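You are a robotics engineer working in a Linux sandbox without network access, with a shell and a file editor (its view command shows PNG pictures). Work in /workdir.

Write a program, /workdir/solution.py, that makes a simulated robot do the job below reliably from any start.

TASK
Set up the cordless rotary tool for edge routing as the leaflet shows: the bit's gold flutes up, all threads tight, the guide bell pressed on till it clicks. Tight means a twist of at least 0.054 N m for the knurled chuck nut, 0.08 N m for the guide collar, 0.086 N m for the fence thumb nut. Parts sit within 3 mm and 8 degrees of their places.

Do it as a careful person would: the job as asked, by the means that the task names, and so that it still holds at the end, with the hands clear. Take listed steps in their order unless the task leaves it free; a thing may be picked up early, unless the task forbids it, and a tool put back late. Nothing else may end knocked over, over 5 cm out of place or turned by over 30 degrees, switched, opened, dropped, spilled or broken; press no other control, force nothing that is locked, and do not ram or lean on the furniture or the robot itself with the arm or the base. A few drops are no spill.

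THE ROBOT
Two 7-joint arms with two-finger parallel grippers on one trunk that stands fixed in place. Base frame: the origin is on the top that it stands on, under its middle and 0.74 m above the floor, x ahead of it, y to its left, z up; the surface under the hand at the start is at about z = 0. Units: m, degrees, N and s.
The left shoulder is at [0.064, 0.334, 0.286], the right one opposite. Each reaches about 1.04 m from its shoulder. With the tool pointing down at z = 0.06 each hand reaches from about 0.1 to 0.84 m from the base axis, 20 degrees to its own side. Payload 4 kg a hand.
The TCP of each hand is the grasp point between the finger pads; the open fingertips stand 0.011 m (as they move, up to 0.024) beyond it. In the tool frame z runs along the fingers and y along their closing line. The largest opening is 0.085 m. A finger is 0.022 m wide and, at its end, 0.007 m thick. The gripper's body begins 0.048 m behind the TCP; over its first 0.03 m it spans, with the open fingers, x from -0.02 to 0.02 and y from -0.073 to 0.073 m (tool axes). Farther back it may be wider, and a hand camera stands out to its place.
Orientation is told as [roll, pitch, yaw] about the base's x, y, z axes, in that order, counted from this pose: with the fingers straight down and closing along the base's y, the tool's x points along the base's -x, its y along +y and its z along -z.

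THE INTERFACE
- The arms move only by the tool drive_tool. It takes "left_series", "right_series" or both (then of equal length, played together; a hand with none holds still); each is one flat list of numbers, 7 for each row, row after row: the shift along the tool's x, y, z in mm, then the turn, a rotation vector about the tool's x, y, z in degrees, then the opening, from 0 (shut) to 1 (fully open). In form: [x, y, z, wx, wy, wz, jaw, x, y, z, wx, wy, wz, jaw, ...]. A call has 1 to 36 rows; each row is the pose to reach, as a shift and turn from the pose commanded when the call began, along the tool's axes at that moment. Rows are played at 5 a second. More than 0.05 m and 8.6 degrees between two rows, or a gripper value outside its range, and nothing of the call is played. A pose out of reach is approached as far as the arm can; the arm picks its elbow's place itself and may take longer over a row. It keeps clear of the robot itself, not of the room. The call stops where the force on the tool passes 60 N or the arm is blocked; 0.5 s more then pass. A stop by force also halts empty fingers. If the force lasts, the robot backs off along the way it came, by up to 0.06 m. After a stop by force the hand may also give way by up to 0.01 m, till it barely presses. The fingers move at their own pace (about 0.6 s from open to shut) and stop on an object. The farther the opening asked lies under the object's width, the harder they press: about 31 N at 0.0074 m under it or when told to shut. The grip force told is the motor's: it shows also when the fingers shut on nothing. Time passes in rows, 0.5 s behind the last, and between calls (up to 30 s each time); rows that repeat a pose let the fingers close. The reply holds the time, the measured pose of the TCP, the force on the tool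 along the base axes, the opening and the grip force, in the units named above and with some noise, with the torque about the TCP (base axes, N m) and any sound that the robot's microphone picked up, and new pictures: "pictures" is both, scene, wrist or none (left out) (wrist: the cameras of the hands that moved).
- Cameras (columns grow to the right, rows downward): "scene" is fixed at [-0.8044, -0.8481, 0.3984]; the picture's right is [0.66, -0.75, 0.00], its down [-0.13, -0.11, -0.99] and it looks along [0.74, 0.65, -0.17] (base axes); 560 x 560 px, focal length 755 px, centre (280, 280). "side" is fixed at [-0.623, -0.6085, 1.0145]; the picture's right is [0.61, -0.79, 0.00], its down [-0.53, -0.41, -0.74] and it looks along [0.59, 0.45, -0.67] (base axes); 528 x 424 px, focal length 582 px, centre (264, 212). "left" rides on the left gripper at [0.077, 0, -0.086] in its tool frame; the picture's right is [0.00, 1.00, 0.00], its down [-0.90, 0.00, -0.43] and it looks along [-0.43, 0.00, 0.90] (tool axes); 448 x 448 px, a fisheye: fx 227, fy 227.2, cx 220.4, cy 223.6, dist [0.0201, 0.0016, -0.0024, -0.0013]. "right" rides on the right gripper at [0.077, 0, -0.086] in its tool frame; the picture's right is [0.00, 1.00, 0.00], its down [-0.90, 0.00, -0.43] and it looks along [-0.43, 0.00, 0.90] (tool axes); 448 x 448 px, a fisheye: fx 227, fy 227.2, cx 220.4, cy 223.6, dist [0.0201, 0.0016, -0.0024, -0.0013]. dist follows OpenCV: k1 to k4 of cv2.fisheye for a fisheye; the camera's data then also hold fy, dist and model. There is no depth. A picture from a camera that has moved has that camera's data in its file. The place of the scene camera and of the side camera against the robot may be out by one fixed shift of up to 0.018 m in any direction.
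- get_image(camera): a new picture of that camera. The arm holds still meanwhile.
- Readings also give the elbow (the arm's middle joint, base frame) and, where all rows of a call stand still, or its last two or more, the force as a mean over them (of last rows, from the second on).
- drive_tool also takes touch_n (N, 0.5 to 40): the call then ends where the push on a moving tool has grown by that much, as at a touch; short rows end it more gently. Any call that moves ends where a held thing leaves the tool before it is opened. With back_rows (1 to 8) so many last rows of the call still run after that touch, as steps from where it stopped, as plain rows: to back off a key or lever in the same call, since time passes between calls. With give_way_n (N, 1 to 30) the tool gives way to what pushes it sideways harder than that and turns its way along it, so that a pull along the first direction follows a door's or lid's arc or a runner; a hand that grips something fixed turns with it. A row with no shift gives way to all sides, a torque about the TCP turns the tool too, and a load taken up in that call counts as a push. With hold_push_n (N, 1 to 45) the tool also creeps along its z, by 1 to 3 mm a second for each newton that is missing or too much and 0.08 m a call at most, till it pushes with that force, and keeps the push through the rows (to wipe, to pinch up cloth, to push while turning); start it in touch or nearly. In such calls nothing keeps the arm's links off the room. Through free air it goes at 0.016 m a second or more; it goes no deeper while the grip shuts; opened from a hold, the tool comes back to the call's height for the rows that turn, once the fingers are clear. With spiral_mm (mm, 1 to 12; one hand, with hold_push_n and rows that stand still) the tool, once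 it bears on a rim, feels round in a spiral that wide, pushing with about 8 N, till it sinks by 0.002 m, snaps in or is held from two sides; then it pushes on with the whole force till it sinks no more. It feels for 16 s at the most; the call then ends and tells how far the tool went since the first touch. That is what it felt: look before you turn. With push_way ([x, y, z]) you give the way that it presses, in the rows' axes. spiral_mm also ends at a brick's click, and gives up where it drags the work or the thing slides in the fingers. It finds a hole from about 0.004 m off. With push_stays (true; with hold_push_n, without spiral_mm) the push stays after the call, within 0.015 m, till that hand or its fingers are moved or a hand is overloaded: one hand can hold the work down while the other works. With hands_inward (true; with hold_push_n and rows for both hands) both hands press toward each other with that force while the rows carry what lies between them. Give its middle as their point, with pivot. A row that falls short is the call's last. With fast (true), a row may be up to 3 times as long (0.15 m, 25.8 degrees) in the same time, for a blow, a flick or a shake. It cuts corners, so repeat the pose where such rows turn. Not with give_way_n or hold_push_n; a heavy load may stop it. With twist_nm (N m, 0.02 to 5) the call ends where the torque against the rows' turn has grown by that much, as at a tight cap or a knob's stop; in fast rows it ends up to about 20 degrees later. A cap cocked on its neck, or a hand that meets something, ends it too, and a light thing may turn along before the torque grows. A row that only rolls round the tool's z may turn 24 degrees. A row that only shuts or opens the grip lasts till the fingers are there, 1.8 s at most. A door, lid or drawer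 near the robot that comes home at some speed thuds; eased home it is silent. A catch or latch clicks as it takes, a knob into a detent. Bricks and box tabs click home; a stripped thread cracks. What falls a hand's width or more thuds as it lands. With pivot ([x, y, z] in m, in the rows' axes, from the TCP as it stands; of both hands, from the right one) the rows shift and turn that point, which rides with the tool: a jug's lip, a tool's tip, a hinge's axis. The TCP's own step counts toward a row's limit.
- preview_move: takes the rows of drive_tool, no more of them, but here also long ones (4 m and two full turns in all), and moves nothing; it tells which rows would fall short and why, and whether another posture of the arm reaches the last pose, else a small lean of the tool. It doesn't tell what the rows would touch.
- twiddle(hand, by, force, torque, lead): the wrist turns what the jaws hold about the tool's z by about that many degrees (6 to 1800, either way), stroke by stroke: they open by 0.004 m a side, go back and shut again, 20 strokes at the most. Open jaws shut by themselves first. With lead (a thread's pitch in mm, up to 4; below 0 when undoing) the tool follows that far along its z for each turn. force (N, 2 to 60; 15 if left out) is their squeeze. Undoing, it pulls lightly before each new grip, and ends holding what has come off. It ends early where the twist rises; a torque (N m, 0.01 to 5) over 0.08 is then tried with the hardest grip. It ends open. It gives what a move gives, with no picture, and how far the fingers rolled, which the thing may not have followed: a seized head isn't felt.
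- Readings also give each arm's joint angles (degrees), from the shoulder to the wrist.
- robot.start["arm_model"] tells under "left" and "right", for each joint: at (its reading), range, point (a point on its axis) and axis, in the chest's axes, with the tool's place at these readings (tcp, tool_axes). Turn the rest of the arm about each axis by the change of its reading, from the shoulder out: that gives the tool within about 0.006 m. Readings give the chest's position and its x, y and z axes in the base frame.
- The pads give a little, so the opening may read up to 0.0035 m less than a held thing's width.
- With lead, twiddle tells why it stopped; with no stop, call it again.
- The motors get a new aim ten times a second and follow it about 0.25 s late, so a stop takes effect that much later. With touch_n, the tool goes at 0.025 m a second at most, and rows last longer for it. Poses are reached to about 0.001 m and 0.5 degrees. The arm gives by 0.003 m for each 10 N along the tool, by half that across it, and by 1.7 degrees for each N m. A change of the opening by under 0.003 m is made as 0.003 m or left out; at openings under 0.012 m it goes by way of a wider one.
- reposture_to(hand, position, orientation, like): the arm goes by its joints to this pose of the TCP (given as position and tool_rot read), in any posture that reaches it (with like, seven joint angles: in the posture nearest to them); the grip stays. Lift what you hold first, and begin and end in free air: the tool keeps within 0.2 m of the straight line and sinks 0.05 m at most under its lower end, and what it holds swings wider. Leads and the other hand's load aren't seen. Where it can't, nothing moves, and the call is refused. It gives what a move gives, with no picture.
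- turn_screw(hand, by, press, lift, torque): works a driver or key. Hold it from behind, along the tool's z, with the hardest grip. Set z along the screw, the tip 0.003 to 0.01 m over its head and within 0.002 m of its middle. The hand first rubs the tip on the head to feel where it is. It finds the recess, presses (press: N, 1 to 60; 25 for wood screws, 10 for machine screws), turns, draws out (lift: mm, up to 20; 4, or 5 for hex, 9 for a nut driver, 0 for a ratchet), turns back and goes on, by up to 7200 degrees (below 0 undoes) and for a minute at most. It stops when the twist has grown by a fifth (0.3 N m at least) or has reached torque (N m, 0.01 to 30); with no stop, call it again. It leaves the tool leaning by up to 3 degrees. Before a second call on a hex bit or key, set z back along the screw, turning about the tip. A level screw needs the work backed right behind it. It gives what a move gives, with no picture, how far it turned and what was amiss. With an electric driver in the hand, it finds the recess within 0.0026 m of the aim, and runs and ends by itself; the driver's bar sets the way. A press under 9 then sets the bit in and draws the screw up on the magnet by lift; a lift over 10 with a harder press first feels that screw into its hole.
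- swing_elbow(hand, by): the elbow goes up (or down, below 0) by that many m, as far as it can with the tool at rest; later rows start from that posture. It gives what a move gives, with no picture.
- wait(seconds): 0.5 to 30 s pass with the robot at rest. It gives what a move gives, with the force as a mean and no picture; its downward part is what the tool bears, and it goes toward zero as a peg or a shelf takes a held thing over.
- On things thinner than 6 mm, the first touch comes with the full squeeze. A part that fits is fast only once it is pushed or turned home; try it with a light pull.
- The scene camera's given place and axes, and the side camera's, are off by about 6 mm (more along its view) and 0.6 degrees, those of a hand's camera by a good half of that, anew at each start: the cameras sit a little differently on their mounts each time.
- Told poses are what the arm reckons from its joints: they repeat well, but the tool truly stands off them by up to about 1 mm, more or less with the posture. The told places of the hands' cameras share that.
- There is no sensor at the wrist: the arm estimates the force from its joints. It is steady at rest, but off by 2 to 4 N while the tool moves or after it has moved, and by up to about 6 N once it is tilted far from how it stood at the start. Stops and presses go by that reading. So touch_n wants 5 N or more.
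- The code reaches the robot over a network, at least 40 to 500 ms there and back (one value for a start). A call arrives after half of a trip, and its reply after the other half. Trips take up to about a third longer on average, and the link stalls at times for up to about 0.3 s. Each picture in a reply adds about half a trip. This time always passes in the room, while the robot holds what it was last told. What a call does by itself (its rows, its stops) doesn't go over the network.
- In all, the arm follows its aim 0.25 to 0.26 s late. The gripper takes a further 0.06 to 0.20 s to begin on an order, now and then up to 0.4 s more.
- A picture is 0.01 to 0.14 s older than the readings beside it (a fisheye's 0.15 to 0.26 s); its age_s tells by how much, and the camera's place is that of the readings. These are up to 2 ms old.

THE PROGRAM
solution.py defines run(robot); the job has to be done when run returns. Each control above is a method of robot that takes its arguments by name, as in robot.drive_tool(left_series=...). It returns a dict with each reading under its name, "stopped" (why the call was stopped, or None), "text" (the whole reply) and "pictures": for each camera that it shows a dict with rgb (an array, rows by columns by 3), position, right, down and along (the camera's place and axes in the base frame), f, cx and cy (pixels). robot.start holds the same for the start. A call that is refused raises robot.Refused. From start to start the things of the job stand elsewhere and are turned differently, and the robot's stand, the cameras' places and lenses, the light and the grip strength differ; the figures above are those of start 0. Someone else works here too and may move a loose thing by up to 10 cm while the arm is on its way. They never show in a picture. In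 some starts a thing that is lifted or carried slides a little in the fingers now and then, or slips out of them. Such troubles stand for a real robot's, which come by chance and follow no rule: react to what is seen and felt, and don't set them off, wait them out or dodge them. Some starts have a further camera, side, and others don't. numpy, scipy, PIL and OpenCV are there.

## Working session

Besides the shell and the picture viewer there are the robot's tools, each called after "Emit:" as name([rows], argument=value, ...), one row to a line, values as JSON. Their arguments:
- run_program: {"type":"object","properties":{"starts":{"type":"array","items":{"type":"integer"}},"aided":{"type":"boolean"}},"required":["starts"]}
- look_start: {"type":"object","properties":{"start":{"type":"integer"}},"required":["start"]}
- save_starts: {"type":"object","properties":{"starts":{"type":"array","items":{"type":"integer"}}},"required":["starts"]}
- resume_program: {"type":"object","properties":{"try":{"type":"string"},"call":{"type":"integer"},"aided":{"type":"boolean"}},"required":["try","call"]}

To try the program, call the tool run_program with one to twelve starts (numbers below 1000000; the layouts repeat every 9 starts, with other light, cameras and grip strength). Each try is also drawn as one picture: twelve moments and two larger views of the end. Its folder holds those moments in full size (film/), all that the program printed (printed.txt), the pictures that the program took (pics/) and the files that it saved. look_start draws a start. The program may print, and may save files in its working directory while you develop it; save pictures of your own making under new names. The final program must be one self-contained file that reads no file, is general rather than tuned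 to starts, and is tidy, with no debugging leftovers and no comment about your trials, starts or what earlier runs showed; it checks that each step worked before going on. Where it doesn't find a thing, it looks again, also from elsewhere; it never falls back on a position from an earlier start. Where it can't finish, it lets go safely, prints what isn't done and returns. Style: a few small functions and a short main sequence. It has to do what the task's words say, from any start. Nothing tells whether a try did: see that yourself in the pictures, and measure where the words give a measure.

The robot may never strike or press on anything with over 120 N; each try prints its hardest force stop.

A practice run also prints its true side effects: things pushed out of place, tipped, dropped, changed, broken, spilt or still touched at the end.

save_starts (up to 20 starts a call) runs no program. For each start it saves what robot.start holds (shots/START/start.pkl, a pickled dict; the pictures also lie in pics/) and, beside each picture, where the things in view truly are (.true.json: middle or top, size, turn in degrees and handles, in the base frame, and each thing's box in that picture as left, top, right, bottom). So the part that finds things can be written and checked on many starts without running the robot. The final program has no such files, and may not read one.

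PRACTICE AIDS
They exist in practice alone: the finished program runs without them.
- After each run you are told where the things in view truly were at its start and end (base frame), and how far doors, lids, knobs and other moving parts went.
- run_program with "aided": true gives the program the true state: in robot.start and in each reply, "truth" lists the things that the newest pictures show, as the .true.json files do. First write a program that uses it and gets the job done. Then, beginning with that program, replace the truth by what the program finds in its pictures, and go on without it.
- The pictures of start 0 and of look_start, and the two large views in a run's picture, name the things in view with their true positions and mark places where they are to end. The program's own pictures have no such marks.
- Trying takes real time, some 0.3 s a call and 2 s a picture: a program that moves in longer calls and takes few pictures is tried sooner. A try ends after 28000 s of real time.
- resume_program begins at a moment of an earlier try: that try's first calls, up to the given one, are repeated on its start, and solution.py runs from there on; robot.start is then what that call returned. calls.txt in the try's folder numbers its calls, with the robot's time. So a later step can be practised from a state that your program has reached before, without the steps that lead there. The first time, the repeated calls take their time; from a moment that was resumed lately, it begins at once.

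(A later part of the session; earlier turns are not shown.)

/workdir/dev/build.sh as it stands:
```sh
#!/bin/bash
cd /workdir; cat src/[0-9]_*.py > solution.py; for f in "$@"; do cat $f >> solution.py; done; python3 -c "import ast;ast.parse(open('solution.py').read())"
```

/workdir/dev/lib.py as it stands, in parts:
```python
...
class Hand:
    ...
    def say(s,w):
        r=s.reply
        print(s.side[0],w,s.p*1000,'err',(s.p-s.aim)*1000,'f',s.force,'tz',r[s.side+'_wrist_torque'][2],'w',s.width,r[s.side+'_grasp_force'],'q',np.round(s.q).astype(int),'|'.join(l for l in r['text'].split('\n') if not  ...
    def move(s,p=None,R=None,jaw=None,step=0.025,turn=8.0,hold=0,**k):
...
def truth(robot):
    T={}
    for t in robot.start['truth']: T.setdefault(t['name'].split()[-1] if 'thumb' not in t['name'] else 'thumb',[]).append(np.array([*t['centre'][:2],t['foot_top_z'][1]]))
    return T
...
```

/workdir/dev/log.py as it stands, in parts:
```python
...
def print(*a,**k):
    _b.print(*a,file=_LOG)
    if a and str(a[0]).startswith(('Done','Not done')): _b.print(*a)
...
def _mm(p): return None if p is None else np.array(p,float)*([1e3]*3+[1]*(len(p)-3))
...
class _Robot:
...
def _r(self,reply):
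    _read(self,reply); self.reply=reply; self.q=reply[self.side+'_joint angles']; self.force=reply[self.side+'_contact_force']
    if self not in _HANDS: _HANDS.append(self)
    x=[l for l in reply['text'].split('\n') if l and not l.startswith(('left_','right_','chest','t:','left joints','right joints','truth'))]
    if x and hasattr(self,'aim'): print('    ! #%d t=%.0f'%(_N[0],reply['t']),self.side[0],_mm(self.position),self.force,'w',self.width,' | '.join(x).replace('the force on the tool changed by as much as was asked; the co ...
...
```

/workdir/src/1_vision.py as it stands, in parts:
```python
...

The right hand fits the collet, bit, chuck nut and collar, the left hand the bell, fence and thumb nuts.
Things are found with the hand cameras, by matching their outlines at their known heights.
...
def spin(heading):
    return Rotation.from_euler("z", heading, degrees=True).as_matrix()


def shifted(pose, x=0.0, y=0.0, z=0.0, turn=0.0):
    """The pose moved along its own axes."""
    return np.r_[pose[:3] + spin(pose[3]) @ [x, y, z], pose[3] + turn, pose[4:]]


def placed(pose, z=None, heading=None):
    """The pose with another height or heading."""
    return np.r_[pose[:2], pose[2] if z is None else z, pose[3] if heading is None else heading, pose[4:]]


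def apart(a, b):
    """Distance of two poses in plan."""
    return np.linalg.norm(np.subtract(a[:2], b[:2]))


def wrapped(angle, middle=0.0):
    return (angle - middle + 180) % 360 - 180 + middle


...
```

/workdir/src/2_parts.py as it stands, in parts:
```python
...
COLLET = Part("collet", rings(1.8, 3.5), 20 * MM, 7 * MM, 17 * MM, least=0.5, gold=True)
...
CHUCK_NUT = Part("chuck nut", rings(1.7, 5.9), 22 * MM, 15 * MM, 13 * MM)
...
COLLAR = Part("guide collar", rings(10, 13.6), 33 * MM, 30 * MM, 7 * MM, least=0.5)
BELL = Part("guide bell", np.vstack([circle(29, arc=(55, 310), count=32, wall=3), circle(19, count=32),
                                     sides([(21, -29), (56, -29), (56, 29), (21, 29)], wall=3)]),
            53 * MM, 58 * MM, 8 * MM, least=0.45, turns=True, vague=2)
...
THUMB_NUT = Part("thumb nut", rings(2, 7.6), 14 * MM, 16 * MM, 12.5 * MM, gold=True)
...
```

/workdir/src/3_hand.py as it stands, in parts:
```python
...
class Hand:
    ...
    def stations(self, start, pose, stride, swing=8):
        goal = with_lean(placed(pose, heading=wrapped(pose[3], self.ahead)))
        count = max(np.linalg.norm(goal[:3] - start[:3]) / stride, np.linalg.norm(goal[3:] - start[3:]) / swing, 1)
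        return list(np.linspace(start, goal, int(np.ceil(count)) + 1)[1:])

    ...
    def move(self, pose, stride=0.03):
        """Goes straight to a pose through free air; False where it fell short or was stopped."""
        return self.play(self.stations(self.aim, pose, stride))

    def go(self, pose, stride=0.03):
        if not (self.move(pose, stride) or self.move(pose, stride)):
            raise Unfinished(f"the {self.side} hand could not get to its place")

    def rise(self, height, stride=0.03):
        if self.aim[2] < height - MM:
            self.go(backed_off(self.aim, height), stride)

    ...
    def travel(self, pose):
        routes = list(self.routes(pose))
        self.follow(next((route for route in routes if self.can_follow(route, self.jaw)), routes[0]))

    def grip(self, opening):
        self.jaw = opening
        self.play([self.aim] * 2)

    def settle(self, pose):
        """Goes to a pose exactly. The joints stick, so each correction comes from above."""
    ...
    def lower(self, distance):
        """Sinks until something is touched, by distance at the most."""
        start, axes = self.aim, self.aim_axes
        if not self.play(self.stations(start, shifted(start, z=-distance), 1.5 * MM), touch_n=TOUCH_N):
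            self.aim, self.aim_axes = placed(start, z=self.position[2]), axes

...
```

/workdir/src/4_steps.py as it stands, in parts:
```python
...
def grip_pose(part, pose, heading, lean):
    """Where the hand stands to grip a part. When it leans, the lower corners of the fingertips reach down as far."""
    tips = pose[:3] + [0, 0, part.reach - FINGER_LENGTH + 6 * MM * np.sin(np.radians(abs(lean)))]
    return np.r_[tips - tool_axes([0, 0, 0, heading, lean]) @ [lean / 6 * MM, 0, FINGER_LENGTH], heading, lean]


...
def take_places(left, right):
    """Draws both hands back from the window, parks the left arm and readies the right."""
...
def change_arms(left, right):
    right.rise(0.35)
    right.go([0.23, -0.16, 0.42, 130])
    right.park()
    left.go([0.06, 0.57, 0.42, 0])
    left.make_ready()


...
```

```bash
cd /workdir; cat runs/022*/log.txt
```

```text
  settle #4 [155.1 130.   62.  180. ] miss [-0.3  0.   0.2] q [ 70  40 -13 100  13  41  90]
  shut 0.0032
('fluted trimming bit', array([-0.13, -0.34, 21.2 ]), 0, -90.0)
0 103.8 [154.6 130.9  87.5] 0.0032 38.1 ('fluted trimming bit', array([-0.32,  0.03, 21.5 ]), 0, -90.0)
1 105.3 [154.5 129.5 155.2] 0.0032 38.3 ('fluted trimming bit', array([ 0.57,  0.46, 21.2 ]), 0, -90.0)
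1 107.5 [154.4 129.6 222.1] 0.0032 38.7 ('fluted trimming bit', array([ 0.47,  0.36, 21.1 ]), 0, -90.0)
1 108.8 [154.2 128.7 289.8] 0.0032 38.7 ('fluted trimming bit', array([ 0.27,  0.26, 20.8 ]), 0, -90.0)
2 110.4 [139.6  39.  289.5] 0.0032 38.4 ('fluted trimming bit', array([-0.32, -0.11, 21.5 ]), 0, -90.0)
2 112.8 [124.6 -50.3 289.7] 0.0032 38.7 ('fluted trimming bit', array([-0.32,  0.22, 21.7 ]), 0, -90.0)
3 114.5 [139.4  40.2 290.1] 0.0032 38.4 ('fluted trimming bit', array([-0.53, -0.24, 21.1 ]), 0, -90.0)
3 116.1 [154. 130. 290.] 0.0032 38.8 ('fluted trimming bit', array([ 0.07, -0.  , 21.  ]), 0, -90.0)
4 117.7 [139.2  39.  289.7] 0.0032 38.3 ('fluted trimming bit', array([ 0.28, -0.08, 21.7 ]), 0, -90.0)
4 119.2 [124.1 -51.2 289.3] 0.0032 38.1 ('fluted trimming bit', array([-0.82,  0.09, 21.3 ]), 0, -90.0)
5 121.0 [139.4  39.7 289.6] 0.0032 38.4 ('fluted trimming bit', array([-0.52,  0.26, 21.6 ]), 0, -90.0)
5 122.5 [154.1 130.1 290.4] 0.0032 37.9 ('fluted trimming bit', array([ 0.17, -0.1 , 21.4 ]), 0, -90.0)
6 124.1 [138.6  38.9 289.4] 0.0032 38.7 ('fluted trimming bit', array([-0.33,  0.03, 21.4 ]), 0, -90.0)
6 125.7 [124.3 -50.4 289.4] 0.0032 38.7 ('fluted trimming bit', array([ 0.37, -0.68, 21.4 ]), 0, -90.0)
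7 127.4 [138.6  39.6 289.5] 0.0032 38.2 ('fluted trimming bit', array([-0.32,  0.33, 21.5 ]), 0, -90.0)
7 129.0 [154.4 129.6 290.5] 0.0032 37.8 ('fluted trimming bit', array([ 0.48,  0.36, 21.5 ]), 0, -90.0)
8 130.6 [153.9 129.2 194.9] 0.0032 38.2 ('fluted trimming bit', array([-0.03, -0.27, 20.9 ]), 0, -90.0)
8 132.2 [154.4 130.4 100.3] 0.0032 38.1 ('fluted trimming bit', array([ 0.47, -0.48, 21.3 ]), 0, -80.0)
9 133.9 [154.1 129.4 195.5] 0.0032 38.9 ('fluted trimming bit', array([ 0.17, -0.48, 21.5 ]), 0, -80.0)
9 136.2 [154.  130.2 289.5] 0.0032 37.9 ('fluted trimming bit', array([ 0.07, -0.24, 21.5 ]), 0, -80.0)
10 137.9 [138.7  39.2 289. ] 0.0032 38.5 ('fluted trimming bit', array([-0.23, -0.27, 21.  ]), 0, -80.0)
10 140.2 [124.3 -50.3 289.9] 0.0032 38.2 ('fluted trimming bit', array([ 0.37,  0.23, 20.9 ]), 0, -79.0)
11 141.8 [138.5  39.6 289.8] 0.0032 38.6 ('fluted trimming bit', array([-0.43, -0.64, 20.8 ]), 0, -79.0)
11 143.4 [153.8 129.9 289.7] 0.0032 38.2 ('fluted trimming bit', array([-0.12,  0.06, 21.7 ]), 0, -79.0)
12 145.0 [139.4  38.5 290.6] 0.0032 38.2 ('fluted trimming bit', array([-0.52,  0.39, 21.6 ]), 0, -79.0)
12 146.6 [124.6 -50.9 289.2] 0.0032 38.5 ('fluted trimming bit', array([-0.33, -0.17, 21.2 ]), 0, -78.0)
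13 148.2 [139.   39.6 289.2] 0.0032 38.3 ('fluted trimming bit', array([ 0.07, -0.64, 20.2 ]), 0, -78.0)
13 149.7 [153.9 129.2 290. ] 0.0032 38.9 ('fluted trimming bit', array([-0.03, -0.2 , 21.  ]), 0, -75.0)
14 151.3 [139.1  38.8 289.9] 0.0029 38.8 ('fluted trimming bit', array([ 0.18,  0.09, 21.9 ]), 0, -74.0)
14 152.9 [124.4 -51.3 289.3] 0.0029 38.7 ('fluted trimming bit', array([-0.52,  0.19, 21.3 ]), 0, -74.0)
15 154.5 [139.8  39.5 289.7] 0.0029 38.2 ('fluted trimming bit', array([-0.13, -0.54, 20.7 ]), 0, -73.0)
15 156.1 [154.  129.6 290. ] 0.0029 38.9 ('fluted trimming bit', array([ 0.07,  0.4 , 21.  ]), 0, -73.0)
16 157.6 [139.4  38.5 290. ] 0.0029 38.9 ('fluted trimming bit', array([ 0.48,  0.38, 22.  ]), 0, -74.0)
16 159.2 [124.4 -51.  289.3] 0.0029 38.3 ('fluted trimming bit', array([ 0.47, -0.08, 21.3 ]), 0, -73.0)
```

```bash
cd /workdir && cat > dev/exp.py <<'EOF'


def truth(h):
    r=h.robot._r.get_image(camera=h.side); t=r['truth']; return t.get('things',t) if isinstance(t,dict) else t
def trial(h,name,part,head,shaft,jaw=0,dz=0):
    h.grip(0.085); h.travel((0.19,0.1,0.29,180) if h.side=='right' else (0.15,-0.13,0.29,-90))
    ts=[t for t in truth(h) if name in t['name']]
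    t=max(ts,key=lambda t:t['centre'][0]); c=np.array(t['centre'])
    if part.turns: head=t['yaw']
    if part is BELL: c=c-spin(head)@[0.0135,0,0]
    top=np.r_[c[:2],t['foot_top_z'][0]+part.height,head]
    g=grip_pose(part,top,head,0); g[2]+=dz
    h.travel(shifted(g,z=0.04)); h.grip(part.width+0.01); h.go(g,0.01); h.settle(g); h.grip(jaw)
    last=[None]
    def tr(i):
        t=min([t for t in truth(h) if name in t['name']] or [dict(centre=[0,0,0],tilt=0,yaw=0)],key=lambda t:np.linalg.norm(t['centre']-h.position))
        v=np.r_[h.axes.T@(t['centre']-h.position)*1e3,t['tilt'],wrapped(t['yaw']-h.aim[3]),h.width*1e3]
        if last[0] is None or (np.abs(v-last[0])>[1.6,1.6,1.6,1.5,2.5,0.25]).any():
            print('EV',name,i,h.reply['t'],_mm(h.position),v,h.reply[h.side+'_grasp_force']); last[0]=v
    tr(-1)
    A=placed(g,z=0.29 if apart(g,h.shoulder)<0.6 else 0.2); B=np.array([*shaft,.29,h.facing,0])
    for i,p in enumerate([shifted(g,z=0.025),A,B,A,B,A,B,A,shifted(g,z=0.025)]):
        for s in h.stations(h.aim,p,0.13,90):
            h.move(s,stride=0.005 if i==0 else 0.03); tr(i)
            if h.width<part.width*0.6: print('EV lost'); return
    h.settle(shifted(g,z=0.014)); h.lower(0.016); h.grip(part.width+0.01); h.rise(0.12)
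def run(robot):
    robot=_Robot(robot)
    left, right = Hand(robot, "left"), Hand(robot, "right")
    take_places(left,right)
    for n,p in (('collet',COLLET),('chuck nut',CHUCK_NUT),('collar',COLLAR)): trial(right,n,p,180 if p is not COLLAR else 120,(.125,-.05))
    change_arms(left,right)
    for n,p in (('thumb',THUMB_NUT),('bell',BELL)): trial(left,n,p,-90,(.125,-.05))
EOF
dev/build.sh dev/log.py dev/exp.py
```

```text
(no output)
```

Emit:
run_program(starts=[20,25,21,27,28,29,30,32,33,34,35,36], aided=true)

```text
start 20: the program crashed; ended at 218 s after 189 calls; force stops 0; side effects: none; picture: runs/023_start20/film.png
truly, at the start (base frame, m): collet middle [0.155, 0.08, 0.023], turned -90.0 degrees; fluted trimming bit middle [0.155, 0.13, 0.041], turned -90.0 degrees; edge fence middle [0.26, -0.335, 0.009], turned -70.0 degrees; knurled chuck nut middle [0.153, 0.166, 0.023], turned -100.0 degrees; guide collar middle [0.029, 0.106, 0.017], turned -91.0 degrees; guide bell middle [0.272, -0.203, 0.036], turned -94.0 degrees; fence thumb nut middle [0.129, -0.213, 0.007], turned -98.0 degrees; fence thumb nut middle [-0.029, -0.251, 0.007], turned -72.0 degrees; edge guide leaflet middle [0.301, 0.15, 0.133], turned -93.0 degrees; cordless rotary tool middle [0.125, -0.05, 0.087], turned -90.0 degrees; sander leaflet middle [0.339, -0.65, 0.133], turned -90.0 degrees
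truly, at the end (base frame, m): collet middle [0.155, 0.08, 0.023], turned -90.0 degrees; edge fence middle [0.26, -0.335, 0.009], turned -70.0 degrees; knurled chuck nut middle [0.153, 0.166, 0.023], turned -101.0 degrees; guide collar middle [0.029, 0.107, 0.017], turned -87.0 degrees; guide bell middle [0.272, -0.203, 0.036], turned -94.0 degrees; fence thumb nut middle [0.129, -0.213, 0.007], turned -98.0 degrees; fence thumb nut middle [-0.029, -0.251, 0.007], turned -72.0 degrees; cordless rotary tool middle [0.125, -0.05, 0.087], turned -90.0 degrees; scrap tray middle [0.115, -0.52, 0.015], turned -90.0 degrees; edge guide leaflet middle [0.301, 0.15, 0.133], turned -93.0 degrees; new rubber drum middle [0.145, -0.91, 0.03], turned -90.0 degrees; sander leaflet middle [0.339, -0.65, 0.133], turned -90.0 degrees
Traceback (most recent call last):
  File "solution.py", line 988, in run
    for n,p in (('thumb',THUMB_NUT),('bell',BELL)): trial(left,n,p,-90,(.125,-.05))
                                                    ~~~~~^^^^^^^^^^^^^^^^^^^^^^^^^^
  File "solution.py", line 968, in trial
    h.travel(shifted(g,z=0.04)); h.grip(part.width+0.01); h.go(g,0.01); h.settle(g); h.grip(jaw)
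    ~~~~~~~~^^^^^^^^^^^^^^^^^^^
  File "solution.py", line 408, in travel
    self.follow(next((route for route in routes if self.can_follow(route, self.jaw)), routes[0]))
    ~~~~~~~~~~~^^^^^^^^^^^^^^^^^^^^^^^^^^^^^^^^^^^^^^^^^^^^^^^^^^^^^^^^^^^^^^^^^^^^^^^^^^^^^^^^^^
  File "solution.py", line 404, in follow
    self.go(pose)
    ~~~~~~~^^^^^^
  File "solution.py", line 376, in go
    raise Unfinished(f"the {self.side} hand could not get to its place")
<run_path>.Unfinished: the left hand could not get to its place

start 25: the program crashed; ended at 219 s after 192 calls; force stops 0; side effects: none; picture: runs/023_start25/film.png
truly, at the start (base frame, m): collet middle [0.155, 0.08, 0.023], turned -90.0 degrees; fluted trimming bit middle [0.155, 0.13, 0.041], turned -90.0 degrees; edge fence middle [0.29, -0.298, 0.009], turned -112.0 degrees; knurled chuck nut middle [0.164, 0.167, 0.023], turned -89.0 degrees; guide collar middle [0.091, 0.151, 0.017], turned -86.0 degrees; guide bell middle [0.173, -0.202, 0.036], turned -92.0 degrees; fence thumb nut middle [0.058, -0.183, 0.007], turned -91.0 degrees; fence thumb nut middle [0.024, -0.252, 0.007], turned -70.0 degrees; edge guide leaflet middle [0.313, 0.086, 0.133], turned -82.0 degrees; sander leaflet middle [0.339, -0.65, 0.133], turned -90.0 degrees; cordless rotary tool middle [0.125, -0.05, 0.087], turned -90.0 degrees
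truly, at the end (base frame, m): collet middle [0.155, 0.08, 0.023], turned -38.0 degrees; fluted trimming bit middle [0.154, 0.131, 0.041], turned -90.0 degrees; edge fence middle [0.29, -0.298, 0.009], turned -112.0 degrees; knurled chuck nut middle [0.164, 0.167, 0.023], turned -72.0 degrees; guide collar middle [0.091, 0.151, 0.017], turned -78.0 degrees; guide bell middle [0.173, -0.202, 0.036], turned -92.0 degrees; fence thumb nut middle [0.058, -0.183, 0.007], turned -91.0 degrees; fence thumb nut middle [0.024, -0.252, 0.007], turned -70.0 degrees; cordless rotary tool middle [0.125, -0.05, 0.087], turned -90.0 degrees; worn sanding sleeve middle [0.125, -0.74, 0.117], turned -90.0 degrees; edge guide leaflet middle [0.313, 0.086, 0.133], turned -82.0 degrees; scrap tray middle [0.115, -0.52, 0.015], turned -90.0 degrees; new rubber drum middle [0.145, -0.91, 0.03], turned -90.0 degrees; sander leaflet middle [0.339, -0.65, 0.133], turned -90.0 degrees
Traceback (most recent call last):
  File "solution.py", line 988, in run
    for n,p in (('thumb',THUMB_NUT),('bell',BELL)): trial(left,n,p,-90,(.125,-.05))
                                                    ~~~~~^^^^^^^^^^^^^^^^^^^^^^^^^^
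  File "solution.py", line 968, in trial
    h.travel(shifted(g,z=0.04)); h.grip(part.width+0.01); h.go(g,0.01); h.settle(g); h.grip(jaw)
    ~~~~~~~~^^^^^^^^^^^^^^^^^^^
  File "solution.py", line 408, in travel
    self.follow(next((route for route in routes if self.can_follow(route, self.jaw)), routes[0]))
    ~~~~~~~~~~~^^^^^^^^^^^^^^^^^^^^^^^^^^^^^^^^^^^^^^^^^^^^^^^^^^^^^^^^^^^^^^^^^^^^^^^^^^^^^^^^^^
  File "solution.py", line 404, in follow
    self.go(pose)
    ~~~~~~~^^^^^^
  File "solution.py", line 376, in go
    raise Unfinished(f"the {self.side} hand could not get to its place")
<run_path>.Unfinished: the left hand could not get to its place

start 21: the program crashed; ended at 97 s after 78 calls; force stops 0; side effects: eg bit is still touched; eg nut is still touched; picture: runs/023_start21/film.png
truly, at the start (base frame, m): collet middle [0.155, 0.08, 0.023], turned -90.0 degrees; fluted trimming bit middle [0.155, 0.13, 0.041], turned -90.0 degrees; edge fence middle [0.266, -0.3, 0.009], turned -76.0 degrees; knurled chuck nut middle [0.161, 0.157, 0.023], turned -94.0 degrees; guide collar middle [0.064, 0.118, 0.017], turned -86.0 degrees; guide bell middle [0.132, -0.179, 0.036], turned -94.0 degrees; fence thumb nut middle [0.058, -0.206, 0.007], turned -110.0 degrees; fence thumb nut middle [-0.011, -0.187, 0.007], turned -78.0 degrees; edge guide leaflet middle [0.295, 0.155, 0.133], turned -91.0 degrees; cordless rotary tool middle [0.125, -0.05, 0.087], turned -90.0 degrees; sander leaflet middle [0.339, -0.65, 0.133], turned -90.0 degrees
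truly, at the end (base frame, m): collet middle [0.155, 0.08, 0.022], turned -90.0 degrees; fluted trimming bit middle [0.156, 0.132, 0.041], turned -72.0 degrees; edge fence middle [0.266, -0.3, 0.009], turned -76.0 degrees; knurled chuck nut middle [0.161, 0.15, 0.023], turned -93.0 degrees; guide collar middle [0.064, 0.118, 0.017], turned -86.0 degrees; guide bell middle [0.132, -0.179, 0.036], turned -94.0 degrees; fence thumb nut middle [0.058, -0.206, 0.007], turned -110.0 degrees; fence thumb nut middle [-0.011, -0.187, 0.007], turned -78.0 degrees; edge guide leaflet middle [0.295, 0.155, 0.133], turned -91.0 degrees; cordless rotary tool middle [0.125, -0.05, 0.087], turned -90.0 degrees; blue t-shirt middle [0.064, 0.567, 0.032], its own corners (two of the hem, then the upper outer ends) [[0.059, 0.646, 0.001], [0.069, 0.574, 0.001], [-0.034, 0.517, 0.001], [0.141, 0.622, 0.001]], the middle of its top edge [0.042, 0.483, 0.005], 20% lying open
Traceback (most recent call last):
  File "solution.py", line 986, in run
    for n,p in (('collet',COLLET),('chuck nut',CHUCK_NUT),('collar',COLLAR)): trial(right,n,p,180 if p is not COLLAR else 120,(.125,-.05))
                                                                              ~~~~~^^^^^^^^^^^^^^^^^^^^^^^^^^^^^^^^^^^^^^^^^^^^^^^^^^^^^^^
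  File "solution.py", line 968, in trial
    h.travel(shifted(g,z=0.04)); h.grip(part.width+0.01); h.go(g,0.01); h.settle(g); h.grip(jaw)
                                                                        ~~~~~~~~^^^
  File "solution.py", line 924, in g
    r=f(*a,**k); show(r,*a,**k); return r
  File "solution.py", line 423, in settle
    self.play([shifted(aim, z=rise) for rise in (3 * MM, 1.5 * MM, 0)])
    ~~~~~~~~~^^^^^^^^^^^^^^^^^^^^^^^^^^^^^^^^^^^^^^^^^^^^^^^^^^^^^^^^^^
  File "solution.py", line 363, in play
    self.read(self.robot.drive_tool(**self.series(chunk, self.jaw), **options))
              ~~~~~~~~~~~~~~~~~~~~~^^^^^^^^^^^^^^^^^^^^^^^^^^^^^^^^^^^^^^^^^^^
  File "solution.py", line 897, in g
    _N[0]+=1; r=f(**k)
                ~^^^^^
Refused: row 1 steps farther than a row can; nothing moved

start 27: the program crashed; ended at 193 s after 184 calls; force stops 0; side effects: none; picture: runs/023_start27/film.png
truly, at the start (base frame, m): collet middle [0.155, 0.08, 0.023], turned -90.0 degrees; fluted trimming bit middle [0.155, 0.13, 0.041], turned -90.0 degrees; edge fence middle [0.3, -0.306, 0.009], turned -117.0 degrees; knurled chuck nut middle [0.166, 0.168, 0.023], turned -89.0 degrees; guide collar middle [0.065, 0.132, 0.017], turned -57.0 degrees; guide bell middle [0.162, -0.203, 0.036], turned -87.0 degrees; fence thumb nut middle [0.037, -0.115, 0.007], turned -107.0 degrees; fence thumb nut middle [0.08, -0.207, 0.007], turned -65.0 degrees; edge guide leaflet middle [0.311, 0.076, 0.133], turned -97.0 degrees; cordless rotary tool middle [0.125, -0.05, 0.087], turned -90.0 degrees
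truly, at the end (base frame, m): edge fence middle [0.3, -0.306, 0.009], turned -117.0 degrees; knurled chuck nut middle [0.166, 0.168, 0.023], turned -89.0 degrees; guide collar middle [0.065, 0.133, 0.017], turned -57.0 degrees; guide bell middle [0.162, -0.203, 0.036], turned -87.0 degrees; fence thumb nut middle [0.037, -0.115, 0.007], turned -107.0 degrees; fence thumb nut middle [0.08, -0.207, 0.007], turned -65.0 degrees; cordless rotary tool middle [0.125, -0.05, 0.087], turned -90.0 degrees; scrap tray middle [0.115, -0.52, 0.015], turned -90.0 degrees; edge guide leaflet middle [0.311, 0.076, 0.133], turned -97.0 degrees; new rubber drum middle [0.145, -0.91, 0.03], turned -90.0 degrees; sander leaflet middle [0.339, -0.65, 0.133], turned -90.0 degrees
Traceback (most recent call last):
  File "solution.py", line 988, in run
    for n,p in (('thumb',THUMB_NUT),('bell',BELL)): trial(left,n,p,-90,(.125,-.05))
                                                    ~~~~~^^^^^^^^^^^^^^^^^^^^^^^^^^
  File "solution.py", line 968, in trial
    h.travel(shifted(g,z=0.04)); h.grip(part.width+0.01); h.go(g,0.01); h.settle(g); h.grip(jaw)
    ~~~~~~~~^^^^^^^^^^^^^^^^^^^
  File "solution.py", line 408, in travel
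    self.follow(next((route for route in routes if self.can_follow(route, self.jaw)), routes[0]))
    ~~~~~~~~~~~^^^^^^^^^^^^^^^^^^^^^^^^^^^^^^^^^^^^^^^^^^^^^^^^^^^^^^^^^^^^^^^^^^^^^^^^^^^^^^^^^^
  File "solution.py", line 404, in follow
    self.go(pose)
    ~~~~~~~^^^^^^
  File "solution.py", line 376, in go
    raise Unfinished(f"the {self.side} hand could not get to its place")
<run_path>.Unfinished: the left hand could not get to its place

start 28: the program crashed; ended at 254 s after 194 calls; force stops 0; side effects: none; picture: runs/023_start28/film.png
truly, at the start (base frame, m): collet middle [0.155, 0.08, 0.023], turned -90.0 degrees; fluted trimming bit middle [0.155, 0.13, 0.041], turned -90.0 degrees; edge fence middle [0.268, -0.243, 0.009], turned -59.0 degrees; knurled chuck nut middle [0.163, 0.188, 0.023], turned -95.0 degrees; guide collar middle [0.079, 0.12, 0.017], turned -119.0 degrees; guide bell middle [0.17, -0.224, 0.036], turned -68.0 degrees; fence thumb nut middle [0.081, -0.196, 0.007], turned -103.0 degrees; fence thumb nut middle [0.027, -0.14, 0.007], turned -103.0 degrees; edge guide leaflet middle [0.341, 0.106, 0.133], turned -88.0 degrees; cordless rotary tool middle [0.125, -0.05, 0.087], turned -90.0 degrees
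truly, at the end (base frame, m): edge fence middle [0.268, -0.243, 0.009], turned -59.0 degrees; knurled chuck nut middle [0.163, 0.188, 0.023], turned -95.0 degrees; guide collar middle [0.079, 0.12, 0.017], turned -118.0 degrees; guide bell middle [0.17, -0.224, 0.036], turned -68.0 degrees; fence thumb nut middle [0.081, -0.196, 0.007], turned -103.0 degrees; fence thumb nut middle [0.027, -0.14, 0.007], turned -103.0 degrees; cordless rotary tool middle [0.125, -0.05, 0.087], turned -90.0 degrees; scrap tray middle [0.115, -0.52, 0.015], turned -90.0 degrees; edge guide leaflet middle [0.341, 0.106, 0.133], turned -88.0 degrees; new rubber drum middle [0.145, -0.91, 0.03], turned -90.0 degrees; sander leaflet middle [0.339, -0.65, 0.133], turned -90.0 degrees
Traceback (most recent call last):
  File "solution.py", line 988, in run
    for n,p in (('thumb',THUMB_NUT),('bell',BELL)): trial(left,n,p,-90,(.125,-.05))
                                                    ~~~~~^^^^^^^^^^^^^^^^^^^^^^^^^^
  File "solution.py", line 968, in trial
    h.travel(shifted(g,z=0.04)); h.grip(part.width+0.01); h.go(g,0.01); h.settle(g); h.grip(jaw)
    ~~~~~~~~^^^^^^^^^^^^^^^^^^^
  File "solution.py", line 408, in travel
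    self.follow(next((route for route in routes if self.can_follow(route, self.jaw)), routes[0]))
    ~~~~~~~~~~~^^^^^^^^^^^^^^^^^^^^^^^^^^^^^^^^^^^^^^^^^^^^^^^^^^^^^^^^^^^^^^^^^^^^^^^^^^^^^^^^^^
  File "solution.py", line 404, in follow
    self.go(pose)
    ~~~~~~~^^^^^^
  File "solution.py", line 376, in go
    raise Unfinished(f"the {self.side} hand could not get to its place")
<run_path>.Unfinished: the left hand could not get to its place

start 29: the program crashed; ended at 244 s after 189 calls; force stops 0; side effects: none; picture: runs/023_start29/film.png
truly, at the start (base frame, m): collet middle [0.155, 0.08, 0.023], turned -90.0 degrees; fluted trimming bit middle [0.155, 0.13, 0.041], turned -90.0 degrees; edge fence middle [0.26, -0.335, 0.009], turned -70.0 degrees; knurled chuck nut middle [0.153, 0.165, 0.023], turned -100.0 degrees; guide collar middle [0.029, 0.106, 0.017], turned -91.0 degrees; guide bell middle [0.272, -0.203, 0.036], turned -94.0 degrees; fence thumb nut middle [0.129, -0.213, 0.007], turned -98.0 degrees; fence thumb nut middle [-0.03, -0.251, 0.007], turned -72.0 degrees; sander leaflet middle [0.339, -0.65, 0.133], turned -90.0 degrees; edge guide leaflet middle [0.301, 0.15, 0.133], turned -93.0 degrees; cordless rotary tool middle [0.125, -0.05, 0.087], turned -90.0 degrees; worn sanding sleeve middle [0.125, -0.74, 0.117], turned -90.0 degrees; scrap tray middle [0.115, -0.52, 0.015], turned -90.0 degrees
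truly, at the end (base frame, m): collet middle [0.155, 0.08, 0.023], turned -90.0 degrees; edge fence middle [0.26, -0.335, 0.009], turned -70.0 degrees; knurled chuck nut middle [0.153, 0.165, 0.023], turned -102.0 degrees; guide collar middle [0.029, 0.106, 0.017], turned -91.0 degrees; guide bell middle [0.272, -0.203, 0.036], turned -94.0 degrees; fence thumb nut middle [0.129, -0.213, 0.007], turned -98.0 degrees; fence thumb nut middle [-0.03, -0.251, 0.007], turned -72.0 degrees; cordless rotary tool middle [0.125, -0.05, 0.087], turned -90.0 degrees; worn sanding sleeve middle [0.125, -0.74, 0.117], turned -90.0 degrees; scrap tray middle [0.115, -0.52, 0.015], turned -90.0 degrees; edge guide leaflet middle [0.301, 0.15, 0.133], turned -93.0 degrees; new rubber drum middle [0.145, -0.91, 0.03], turned -90.0 degrees; sander leaflet middle [0.339, -0.65, 0.133], turned -90.0 degrees
Traceback (most recent call last):
  File "solution.py", line 988, in run
    for n,p in (('thumb',THUMB_NUT),('bell',BELL)): trial(left,n,p,-90,(.125,-.05))
                                                    ~~~~~^^^^^^^^^^^^^^^^^^^^^^^^^^
  File "solution.py", line 968, in trial
    h.travel(shifted(g,z=0.04)); h.grip(part.width+0.01); h.go(g,0.01); h.settle(g); h.grip(jaw)
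    ~~~~~~~~^^^^^^^^^^^^^^^^^^^
  File "solution.py", line 408, in travel
    self.follow(next((route for route in routes if self.can_follow(route, self.jaw)), routes[0]))
    ~~~~~~~~~~~^^^^^^^^^^^^^^^^^^^^^^^^^^^^^^^^^^^^^^^^^^^^^^^^^^^^^^^^^^^^^^^^^^^^^^^^^^^^^^^^^^
  File "solution.py", line 404, in follow
    self.go(pose)
    ~~~~~~~^^^^^^
  File "solution.py", line 376, in go
    raise Unfinished(f"the {self.side} hand could not get to its place")
<run_path>.Unfinished: the left hand could not get to its place

start 30: the program crashed; ended at 35 s after 13 calls; force stops 0; side effects: none; picture: runs/023_start30/film.png
truly, at the start (base frame, m): collet middle [0.155, 0.08, 0.023], turned -90.0 degrees; fluted trimming bit middle [0.155, 0.13, 0.041], turned -90.0 degrees; edge fence middle [0.266, -0.3, 0.009], turned -76.0 degrees; knurled chuck nut middle [0.161, 0.157, 0.023], turned -94.0 degrees; guide collar middle [0.064, 0.118, 0.017], turned -86.0 degrees; guide bell middle [0.132, -0.179, 0.036], turned -94.0 degrees; fence thumb nut middle [0.058, -0.206, 0.007], turned -110.0 degrees; fence thumb nut middle [-0.011, -0.187, 0.007], turned -78.0 degrees; edge guide leaflet middle [0.295, 0.155, 0.133], turned -91.0 degrees; sander leaflet middle [0.339, -0.65, 0.133], turned -90.0 degrees; scrap tray middle [0.115, -0.52, 0.015], turned -90.0 degrees; cordless rotary tool middle [0.125, -0.05, 0.087], turned -90.0 degrees
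truly, at the end (base frame, m): edge fence middle [0.266, -0.3, 0.009], turned -76.0 degrees; knurled chuck nut middle [0.161, 0.157, 0.023], turned -94.0 degrees; guide collar middle [0.064, 0.118, 0.017], turned -86.0 degrees; guide bell middle [0.132, -0.179, 0.036], turned -94.0 degrees; fence thumb nut middle [0.058, -0.206, 0.007], turned -110.0 degrees; fence thumb nut middle [-0.011, -0.187, 0.007], turned -78.0 degrees; edge guide leaflet middle [0.295, 0.155, 0.133], turned -91.0 degrees; cordless rotary tool middle [0.125, -0.05, 0.087], turned -90.0 degrees; blue t-shirt middle [0.064, 0.567, 0.032], its own corners (two of the hem, then the upper outer ends) [[0.059, 0.646, 0.001], [0.069, 0.574, 0.001], [-0.034, 0.517, 0.001], [0.141, 0.622, 0.001]], the middle of its top edge [0.042, 0.483, 0.005], 20% lying open
Traceback (most recent call last):
  File "solution.py", line 986, in run
    for n,p in (('collet',COLLET),('chuck nut',CHUCK_NUT),('collar',COLLAR)): trial(right,n,p,180 if p is not COLLAR else 120,(.125,-.05))
                                                                              ~~~~~^^^^^^^^^^^^^^^^^^^^^^^^^^^^^^^^^^^^^^^^^^^^^^^^^^^^^^^
  File "solution.py", line 963, in trial
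    t=max(ts,key=lambda t:t['centre'][0]); c=np.array(t['centre'])
ValueError: max() iterable argument is empty

start 32: the program ran to its end; ended at 330 s after 280 calls; force stops 0; side effects: none; picture: runs/023_start32/film.png
truly, at the start (base frame, m): collet middle [0.155, 0.08, 0.023], turned -90.0 degrees; fluted trimming bit middle [0.155, 0.13, 0.041], turned -90.0 degrees; edge fence middle [0.228, -0.331, 0.009], turned -72.0 degrees; knurled chuck nut middle [0.165, 0.177, 0.023], turned -88.0 degrees; guide collar middle [0.087, 0.149, 0.017], turned -114.0 degrees; guide bell middle [0.211, -0.179, 0.036], turned -99.0 degrees; fence thumb nut middle [0.012, -0.135, 0.007], turned -110.0 degrees; fence thumb nut middle [0.05, -0.111, 0.007], turned -95.0 degrees; edge guide leaflet middle [0.307, 0.139, 0.133], turned -85.0 degrees; cordless rotary tool middle [0.125, -0.05, 0.087], turned -90.0 degrees; sander leaflet middle [0.339, -0.65, 0.133], turned -90.0 degrees; scrap tray middle [0.115, -0.52, 0.015], turned -90.0 degrees
truly, at the end (base frame, m): edge fence middle [0.228, -0.331, 0.009], turned -72.0 degrees; knurled chuck nut middle [0.165, 0.177, 0.023], turned -67.0 degrees; guide collar middle [0.087, 0.149, 0.017], turned -114.0 degrees; guide bell middle [0.211, -0.178, 0.036], turned -98.0 degrees; fence thumb nut middle [0.012, -0.135, 0.007], turned -110.0 degrees; fence thumb nut middle [0.049, -0.111, 0.007], turned -115.0 degrees; cordless rotary tool middle [0.125, -0.05, 0.087], turned -90.0 degrees; edge guide leaflet middle [0.307, 0.139, 0.133], turned -85.0 degrees; scrap tray middle [0.115, -0.52, 0.015], turned -90.0 degrees; new rubber drum middle [0.145, -0.91, 0.03], turned -90.0 degrees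; sander leaflet middle [0.339, -0.65, 0.133], turned -90.0 degrees

start 33: the program ran to its end; ended at 372 s after 281 calls; force stops 0; side effects: none; picture: runs/023_start33/film.png
truly, at the start (base frame, m): collet middle [0.155, 0.08, 0.023], turned -90.0 degrees; fluted trimming bit middle [0.155, 0.13, 0.041], turned -90.0 degrees; edge fence middle [0.16, -0.338, 0.009], turned -104.0 degrees; knurled chuck nut middle [0.164, 0.19, 0.023], turned -85.0 degrees; guide collar middle [0.01, 0.093, 0.017], turned -102.0 degrees; guide bell middle [0.227, -0.228, 0.036], turned -114.0 degrees; fence thumb nut middle [0.088, -0.151, 0.007], turned -123.0 degrees; fence thumb nut middle [-0.045, -0.201, 0.007], turned -107.0 degrees; edge guide leaflet middle [0.311, 0.096, 0.133], turned -86.0 degrees; cordless rotary tool middle [0.125, -0.05, 0.087], turned -90.0 degrees; sander leaflet middle [0.339, -0.65, 0.133], turned -90.0 degrees; scrap tray middle [0.115, -0.52, 0.015], turned -90.0 degrees
truly, at the end (base frame, m): collet middle [0.155, 0.08, 0.023], turned -90.0 degrees; fluted trimming bit middle [0.155, 0.13, 0.041], turned -90.0 degrees; edge fence middle [0.16, -0.338, 0.009], turned -104.0 degrees; knurled chuck nut middle [0.164, 0.19, 0.023], turned -84.0 degrees; guide collar middle [0.01, 0.093, 0.017], turned -103.0 degrees; guide bell middle [0.213, -0.256, 0.026], turned -116.0 degrees; fence thumb nut middle [0.089, -0.151, 0.007], turned -110.0 degrees; fence thumb nut middle [-0.045, -0.201, 0.007], turned -107.0 degrees; cordless rotary tool middle [0.125, -0.05, 0.087], turned -90.0 degrees; worn sanding sleeve middle [0.125, -0.74, 0.117], turned -90.0 degrees; edge guide leaflet middle [0.311, 0.096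, 0.133], turned -86.0 degrees; scrap tray middle [0.115, -0.52, 0.015], turned -90.0 degrees; new rubber drum middle [0.145, -0.91, 0.03], turned -90.0 degrees; sander leaflet middle [0.339, -0.65, 0.133], turned -90.0 degrees

start 34: the program crashed; ended at 235 s after 192 calls; force stops 0; side effects: none; picture: runs/023_start34/film.png
truly, at the start (base frame, m): collet middle [0.155, 0.08, 0.023], turned -90.0 degrees; fluted trimming bit middle [0.155, 0.13, 0.041], turned -90.0 degrees; edge fence middle [0.29, -0.298, 0.009], turned -112.0 degrees; knurled chuck nut middle [0.164, 0.167, 0.023], turned -89.0 degrees; guide collar middle [0.091, 0.151, 0.017], turned -86.0 degrees; guide bell middle [0.173, -0.202, 0.036], turned -92.0 degrees; fence thumb nut middle [0.058, -0.183, 0.007], turned -91.0 degrees; fence thumb nut middle [0.024, -0.252, 0.007], turned -70.0 degrees; edge guide leaflet middle [0.313, 0.085, 0.133], turned -82.0 degrees; cordless rotary tool middle [0.125, -0.05, 0.087], turned -90.0 degrees
truly, at the end (base frame, m): collet middle [0.155, 0.08, 0.023], turned -90.0 degrees; fluted trimming bit middle [0.155, 0.13, 0.041], turned -90.0 degrees; edge fence middle [0.29, -0.298, 0.009], turned -112.0 degrees; knurled chuck nut middle [0.164, 0.168, 0.023], turned -89.0 degrees; guide collar middle [0.091, 0.15, 0.017], turned -82.0 degrees; guide bell middle [0.173, -0.202, 0.036], turned -92.0 degrees; fence thumb nut middle [0.058, -0.183, 0.007], turned -91.0 degrees; fence thumb nut middle [0.024, -0.252, 0.007], turned -70.0 degrees; cordless rotary tool middle [0.125, -0.05, 0.087], turned -90.0 degrees; worn sanding sleeve middle [0.125, -0.74, 0.117], turned -90.0 degrees; edge guide leaflet middle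 [0.313, 0.085, 0.133], turned -82.0 degrees; scrap tray middle [0.115, -0.52, 0.015], turned -90.0 degrees; new rubber drum middle [0.145, -0.91, 0.03], turned -90.0 degrees; sander leaflet middle [0.339, -0.65, 0.133], turned -90.0 degrees
Traceback (most recent call last):
  File "solution.py", line 988, in run
    for n,p in (('thumb',THUMB_NUT),('bell',BELL)): trial(left,n,p,-90,(.125,-.05))
                                                    ~~~~~^^^^^^^^^^^^^^^^^^^^^^^^^^
  File "solution.py", line 968, in trial
    h.travel(shifted(g,z=0.04)); h.grip(part.width+0.01); h.go(g,0.01); h.settle(g); h.grip(jaw)
    ~~~~~~~~^^^^^^^^^^^^^^^^^^^
  File "solution.py", line 408, in travel
    self.follow(next((route for route in routes if self.can_follow(route, self.jaw)), routes[0]))
    ~~~~~~~~~~~^^^^^^^^^^^^^^^^^^^^^^^^^^^^^^^^^^^^^^^^^^^^^^^^^^^^^^^^^^^^^^^^^^^^^^^^^^^^^^^^^^
  File "solution.py", line 404, in follow
    self.go(pose)
    ~~~~~~~^^^^^^
  File "solution.py", line 376, in go
    raise Unfinished(f"the {self.side} hand could not get to its place")
<run_path>.Unfinished: the left hand could not get to its place

start 35: the program crashed; ended at 4 s after 3 calls; force stops 0; side effects: none; picture: runs/023_start35/film.png
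truly, at the start (base frame, m): collet middle [0.155, 0.08, 0.023], turned -90.0 degrees; fluted trimming bit middle [0.155, 0.13, 0.041], turned -90.0 degrees; edge fence middle [0.28, -0.203, 0.009], turned -76.0 degrees; knurled chuck nut middle [0.148, 0.156, 0.023], turned -91.0 degrees; guide collar middle [0.055, 0.103, 0.017], turned -70.0 degrees; guide bell middle [0.178, -0.221, 0.036], turned -92.0 degrees; fence thumb nut middle [0.093, -0.186, 0.007], turned -108.0 degrees; fence thumb nut middle [-0.025, -0.122, 0.007], turned -112.0 degrees; edge guide leaflet middle [0.303, 0.159, 0.133], turned -96.0 degrees; cordless rotary tool middle [0.125, -0.05, 0.087], turned -90.0 degrees; sander leaflet middle [0.339, -0.65, 0.133], turned -90.0 degrees; scrap tray middle [0.115, -0.52, 0.015], turned -90.0 degrees
truly, at the end (base frame, m): collet middle [0.155, 0.08, 0.023], turned -90.0 degrees; fluted trimming bit middle [0.155, 0.13, 0.041], turned -90.0 degrees; edge fence middle [0.28, -0.203, 0.009], turned -76.0 degrees; knurled chuck nut middle [0.148, 0.156, 0.023], turned -91.0 degrees; guide collar middle [0.055, 0.103, 0.017], turned -70.0 degrees; guide bell middle [0.178, -0.221, 0.036], turned -92.0 degrees; fence thumb nut middle [0.093, -0.186, 0.007], turned -108.0 degrees; fence thumb nut middle [-0.025, -0.122, 0.007], turned -112.0 degrees; sander leaflet middle [0.339, -0.65, 0.133], turned -90.0 degrees; edge guide leaflet middle [0.303, 0.159, 0.133], turned -96.0 degrees; scrap tray middle [0.115, -0.52, 0.015], turned -90.0 degrees; cordless rotary tool middle [0.125, -0.05, 0.087], turned -90.0 degrees
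Traceback (most recent call last):
  File "solution.py", line 985, in run
    take_places(left,right)
    ~~~~~~~~~~~^^^^^^^^^^^^
  File "solution.py", line 827, in take_places
    hand.go(np.r_[0.25, hand.aim[1:4]])
    ~~~~~~~^^^^^^^^^^^^^^^^^^^^^^^^^^^^
  File "solution.py", line 376, in go
    raise Unfinished(f"the {self.side} hand could not get to its place")
<run_path>.Unfinished: the left hand could not get to its place

start 36: the program crashed; ended at 217 s after 191 calls; force stops 0; side effects: none; picture: runs/023_start36/film.png
truly, at the start (base frame, m): collet middle [0.155, 0.08, 0.023], turned -90.0 degrees; fluted trimming bit middle [0.155, 0.13, 0.041], turned -90.0 degrees; edge fence middle [0.3, -0.306, 0.009], turned -117.0 degrees; knurled chuck nut middle [0.166, 0.168, 0.023], turned -89.0 degrees; guide collar middle [0.065, 0.132, 0.017], turned -57.0 degrees; guide bell middle [0.162, -0.203, 0.036], turned -87.0 degrees; fence thumb nut middle [0.037, -0.115, 0.007], turned -107.0 degrees; fence thumb nut middle [0.08, -0.207, 0.007], turned -65.0 degrees; edge guide leaflet middle [0.311, 0.076, 0.133], turned -97.0 degrees; cordless rotary tool middle [0.125, -0.05, 0.087], turned -90.0 degrees
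truly, at the end (base frame, m): collet middle [0.155, 0.08, 0.023], turned -90.0 degrees; edge fence middle [0.3, -0.306, 0.009], turned -117.0 degrees; knurled chuck nut middle [0.167, 0.168, 0.023], turned -89.0 degrees; guide collar middle [0.064, 0.132, 0.017], turned -48.0 degrees; guide bell middle [0.162, -0.203, 0.036], turned -87.0 degrees; fence thumb nut middle [0.037, -0.115, 0.007], turned -107.0 degrees; fence thumb nut middle [0.08, -0.207, 0.007], turned -65.0 degrees; cordless rotary tool middle [0.125, -0.05, 0.087], turned -90.0 degrees; scrap tray middle [0.115, -0.52, 0.015], turned -90.0 degrees; edge guide leaflet middle [0.311, 0.076, 0.133], turned -97.0 degrees; new rubber drum middle [0.145, -0.91, 0.03], turned -90.0 degrees; sander leaflet middle [0.339, -0.65, 0.133], turned -90.0 degrees
Traceback (most recent call last):
  File "solution.py", line 988, in run
    for n,p in (('thumb',THUMB_NUT),('bell',BELL)): trial(left,n,p,-90,(.125,-.05))
                                                    ~~~~~^^^^^^^^^^^^^^^^^^^^^^^^^^
  File "solution.py", line 968, in trial
    h.travel(shifted(g,z=0.04)); h.grip(part.width+0.01); h.go(g,0.01); h.settle(g); h.grip(jaw)
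    ~~~~~~~~^^^^^^^^^^^^^^^^^^^
  File "solution.py", line 408, in travel
    self.follow(next((route for route in routes if self.can_follow(route, self.jaw)), routes[0]))
    ~~~~~~~~~~~^^^^^^^^^^^^^^^^^^^^^^^^^^^^^^^^^^^^^^^^^^^^^^^^^^^^^^^^^^^^^^^^^^^^^^^^^^^^^^^^^^
  File "solution.py", line 404, in follow
    self.go(pose)
    ~~~~~~~^^^^^^
  File "solution.py", line 376, in go
    raise Unfinished(f"the {self.side} hand could not get to its place")
<run_path>.Unfinished: the left hand could not get to its place
```

```bash
cd /workdir; for d in runs/023*; do echo == $d; grep EV $d/log.txt; done
```

```text
== runs/023_start20
EV collet -1 48.3 [155.1  79.9  49.1] [ 0.24  0.19 26.1   0.   90.    7.2 ] 43.3
EV chuck nut -1 96.6 [152.5 166.   50.4] [-0.4 -0.1 27.4  1.  80.  14.8] 44.0
EV collar -1 150.6 [ 29.1 106.1  40. ] [ -0.04  -0.22  23.     0.   149.    30.  ] 43.7
EV collar 7 175.3 [ 28.9 105.9 289.8] [  0.9   0.6  23.8   0.  153.   29.6] 43.8
== runs/023_start21
EV collet -1 43.5 [154.9  80.1  49.9] [-0.1  -0.01 26.9   1.   90.    7.1 ] 41.1
== runs/023_start25
EV collet -1 45.8 [154.9  80.1  49.4] [ 0.04 -0.01 26.4   0.   90.    7.3 ] 67.4
EV collet 1 51.0 [155.2  79.1 289.7] [  0.34   0.04  26.7    0.   141.     7.3 ] 66.3
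EV chuck nut -1 95.7 [164.1 166.   49.7] [ 0.29  0.05 26.7   0.   91.   14.9 ] 67.1
EV chuck nut 2 104.0 [125.  -50.8 289.2] [  0.18   0.75  26.2    0.   130.    14.9 ] 67.0
EV chuck nut 8 121.1 [163.6 166.4 180.5] [ -0.17   0.6   26.5    0.   108.    14.5 ] 66.7
EV collar -1 149.0 [ 91.2 150.9  39.6] [  0.35  -0.16  22.6    0.   154.    29.7 ] 66.7
EV collar 1 154.0 [ 90.4 150.3 290.1] [  0.96  -0.03  22.09   0.   161.    28.7 ] 66.5
EV collar 3 158.9 [107.3  51.2 290. ] [  0.23  -0.32  19.     0.   162.    28.4 ] 66.3
== runs/023_start27
EV collet -1 35.8 [154.8  80.   49.7] [-0.2   0.09 26.7   0.   90.    7.1 ] 64.9
EV chuck nut -1 80.7 [166.  168.3  46.9] [ 0.    0.74 23.9   0.   91.   14.9 ] 64.3
EV collar -1 127.4 [ 64.9 131.9  39.8] [   0.94    0.64   22.8     0.   -177.     30.1 ] 64.7
== runs/023_start28
EV collet -1 41.9 [155.3  80.1  50.8] [ 0.4 -0.1 27.8  0.  90.   7.1] 61.7
EV chuck nut -1 104.1 [163.1 188.1  47.6] [ 0.19 -0.1  24.6   0.   85.   14.8 ] 62.1
EV collar -1 173.9 [ 78.8 120.2  41.1] [ -0.36   0.03  24.1    0.   121.    29.2 ] 61.4
== runs/023_start29
EV collet -1 47.6 [155.   80.3  50.1] [-0.14 -0.3  27.1   0.   90.    7.2 ] 60.1
EV chuck nut -1 105.3 [152.8 164.   50.5] [-0.3 -0.1 27.5  0.  79.  14.8] 61.1
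EV collar -1 166.3 [ 28.7 106.   40.5] [ -0.23   0.3   23.5    0.   149.    29.9 ] 61.0
== runs/023_start30
== runs/023_start32
EV collet -1 46.4 [155.   80.1  51.3] [ 0.1 -0.1 28.3  1.  90.   7.2] 31.6
EV collet 2 55.0 [140.4  15.9 291. ] [-0.7   0.05 29.    0.   54.    7.2 ] 31.6
EV chuck nut -1 105.8 [165.  177.2  47.9] [-0.09 -0.24 24.9   0.   92.   14.8 ] 32.0
EV chuck nut 1 109.6 [164.8 177.3 182. ] [ -0.29  -0.34  25.     0.   113.    13.7 ] 31.3
EV chuck nut 3 118.5 [164.8 177.7 290.4] [ -0.24  -0.74  23.4    0.   113.    13.7 ] 31.8
EV collar -1 163.2 [ 86.7 148.8  41.4] [  0.52  -0.42  24.4    0.   126.    28.3 ] 32.3
EV thumb -1 246.1 [  49.7 -111.1   26.5] [-0.03  0.73 19.5   0.   -6.   16.  ] 32.1
EV thumb 2 253.7 [124.9 -50.  290. ] [ -0.    0.9  19.    0.  -15.   15.2] 32.4
EV thumb 6 260.6 [125.8 -50.1 290.5] [ -0.1   0.8  19.5   0.  -26.   15.2] 31.9
EV bell -1 295.2 [ 212.7 -165.5   61.7] [13.8   0.65 25.67  1.    1.   57.6 ] 31.8
== runs/023_start33
EV collet -1 49.3 [155.1  80.3  49.3] [ 0.1  -0.25 26.3   0.   90.    7.2 ] 46.8
EV chuck nut -1 115.4 [164.  190.   45.9] [ 0.    0.04 22.9   0.   95.   14.7 ] 47.4
EV collar -1 185.9 [ 9.8 93.3 38.9] [ -0.28  -0.02  21.9    0.   137.    29.7 ] 47.0
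EV thumb -1 273.8 [  88.2 -151.2   26.9] [ -0.2   -0.76  19.9    0.   -31.    15.6 ] 46.5
EV thumb 1 280.6 [  87.1 -150.6  290.8] [ -0.6   -0.86  19.8    0.   -20.    15.3 ] 47.0
EV thumb 2 282.6 [124.9 -49.7 290. ] [  0.27  -0.07  20.     0.   -20.    14.7 ] 46.6
EV bell -1 322.9 [ 232.7 -215.8   62.3] [14.33 -0.09 26.33  0.    0.   57.9 ] 46.7
EV bell 5 346.0 [ 231.3 -215.8  290.5] [12.39  0.38 26.5   5.   -2.   57.6 ] 46.3
== runs/023_start34
EV collet -1 36.4 [154.8  80.2  51. ] [-0.25 -0.1  28.    0.   90.    7.2 ] 58.9
EV chuck nut -1 95.1 [164.5 167.1  49.1] [ 0.5  -0.06 26.1   0.   91.   14.8 ] 58.5
EV collar -1 158.5 [ 91.  151.3  41.5] [ -0.35  -0.11  24.5    0.   154.    29.5 ] 58.6
EV collar 4 173.7 [108.7  51.4 291.2] [ -0.05   0.58  25.2    0.   157.    29.2 ] 58.6
== runs/023_start35
== runs/023_start36
EV collet -1 39.1 [155.1  79.8  49.6] [ 0.01  0.25 26.6   0.   90.    7.3 ] 45.6
EV chuck nut -1 94.2 [165.9 168.2  49.1] [-0.1  0.8 26.1  0.  91.  14.7] 45.8
EV collar -1 150.3 [ 65.4 132.1  40.3] [   0.98    0.15   23.3     0.   -177.     29.9 ] 46.1
EV collar 6 172.6 [124.7 -50.4 290.4] [   0.66    0.53   24.4     0.   -168.     29.3 ] 46.1
```

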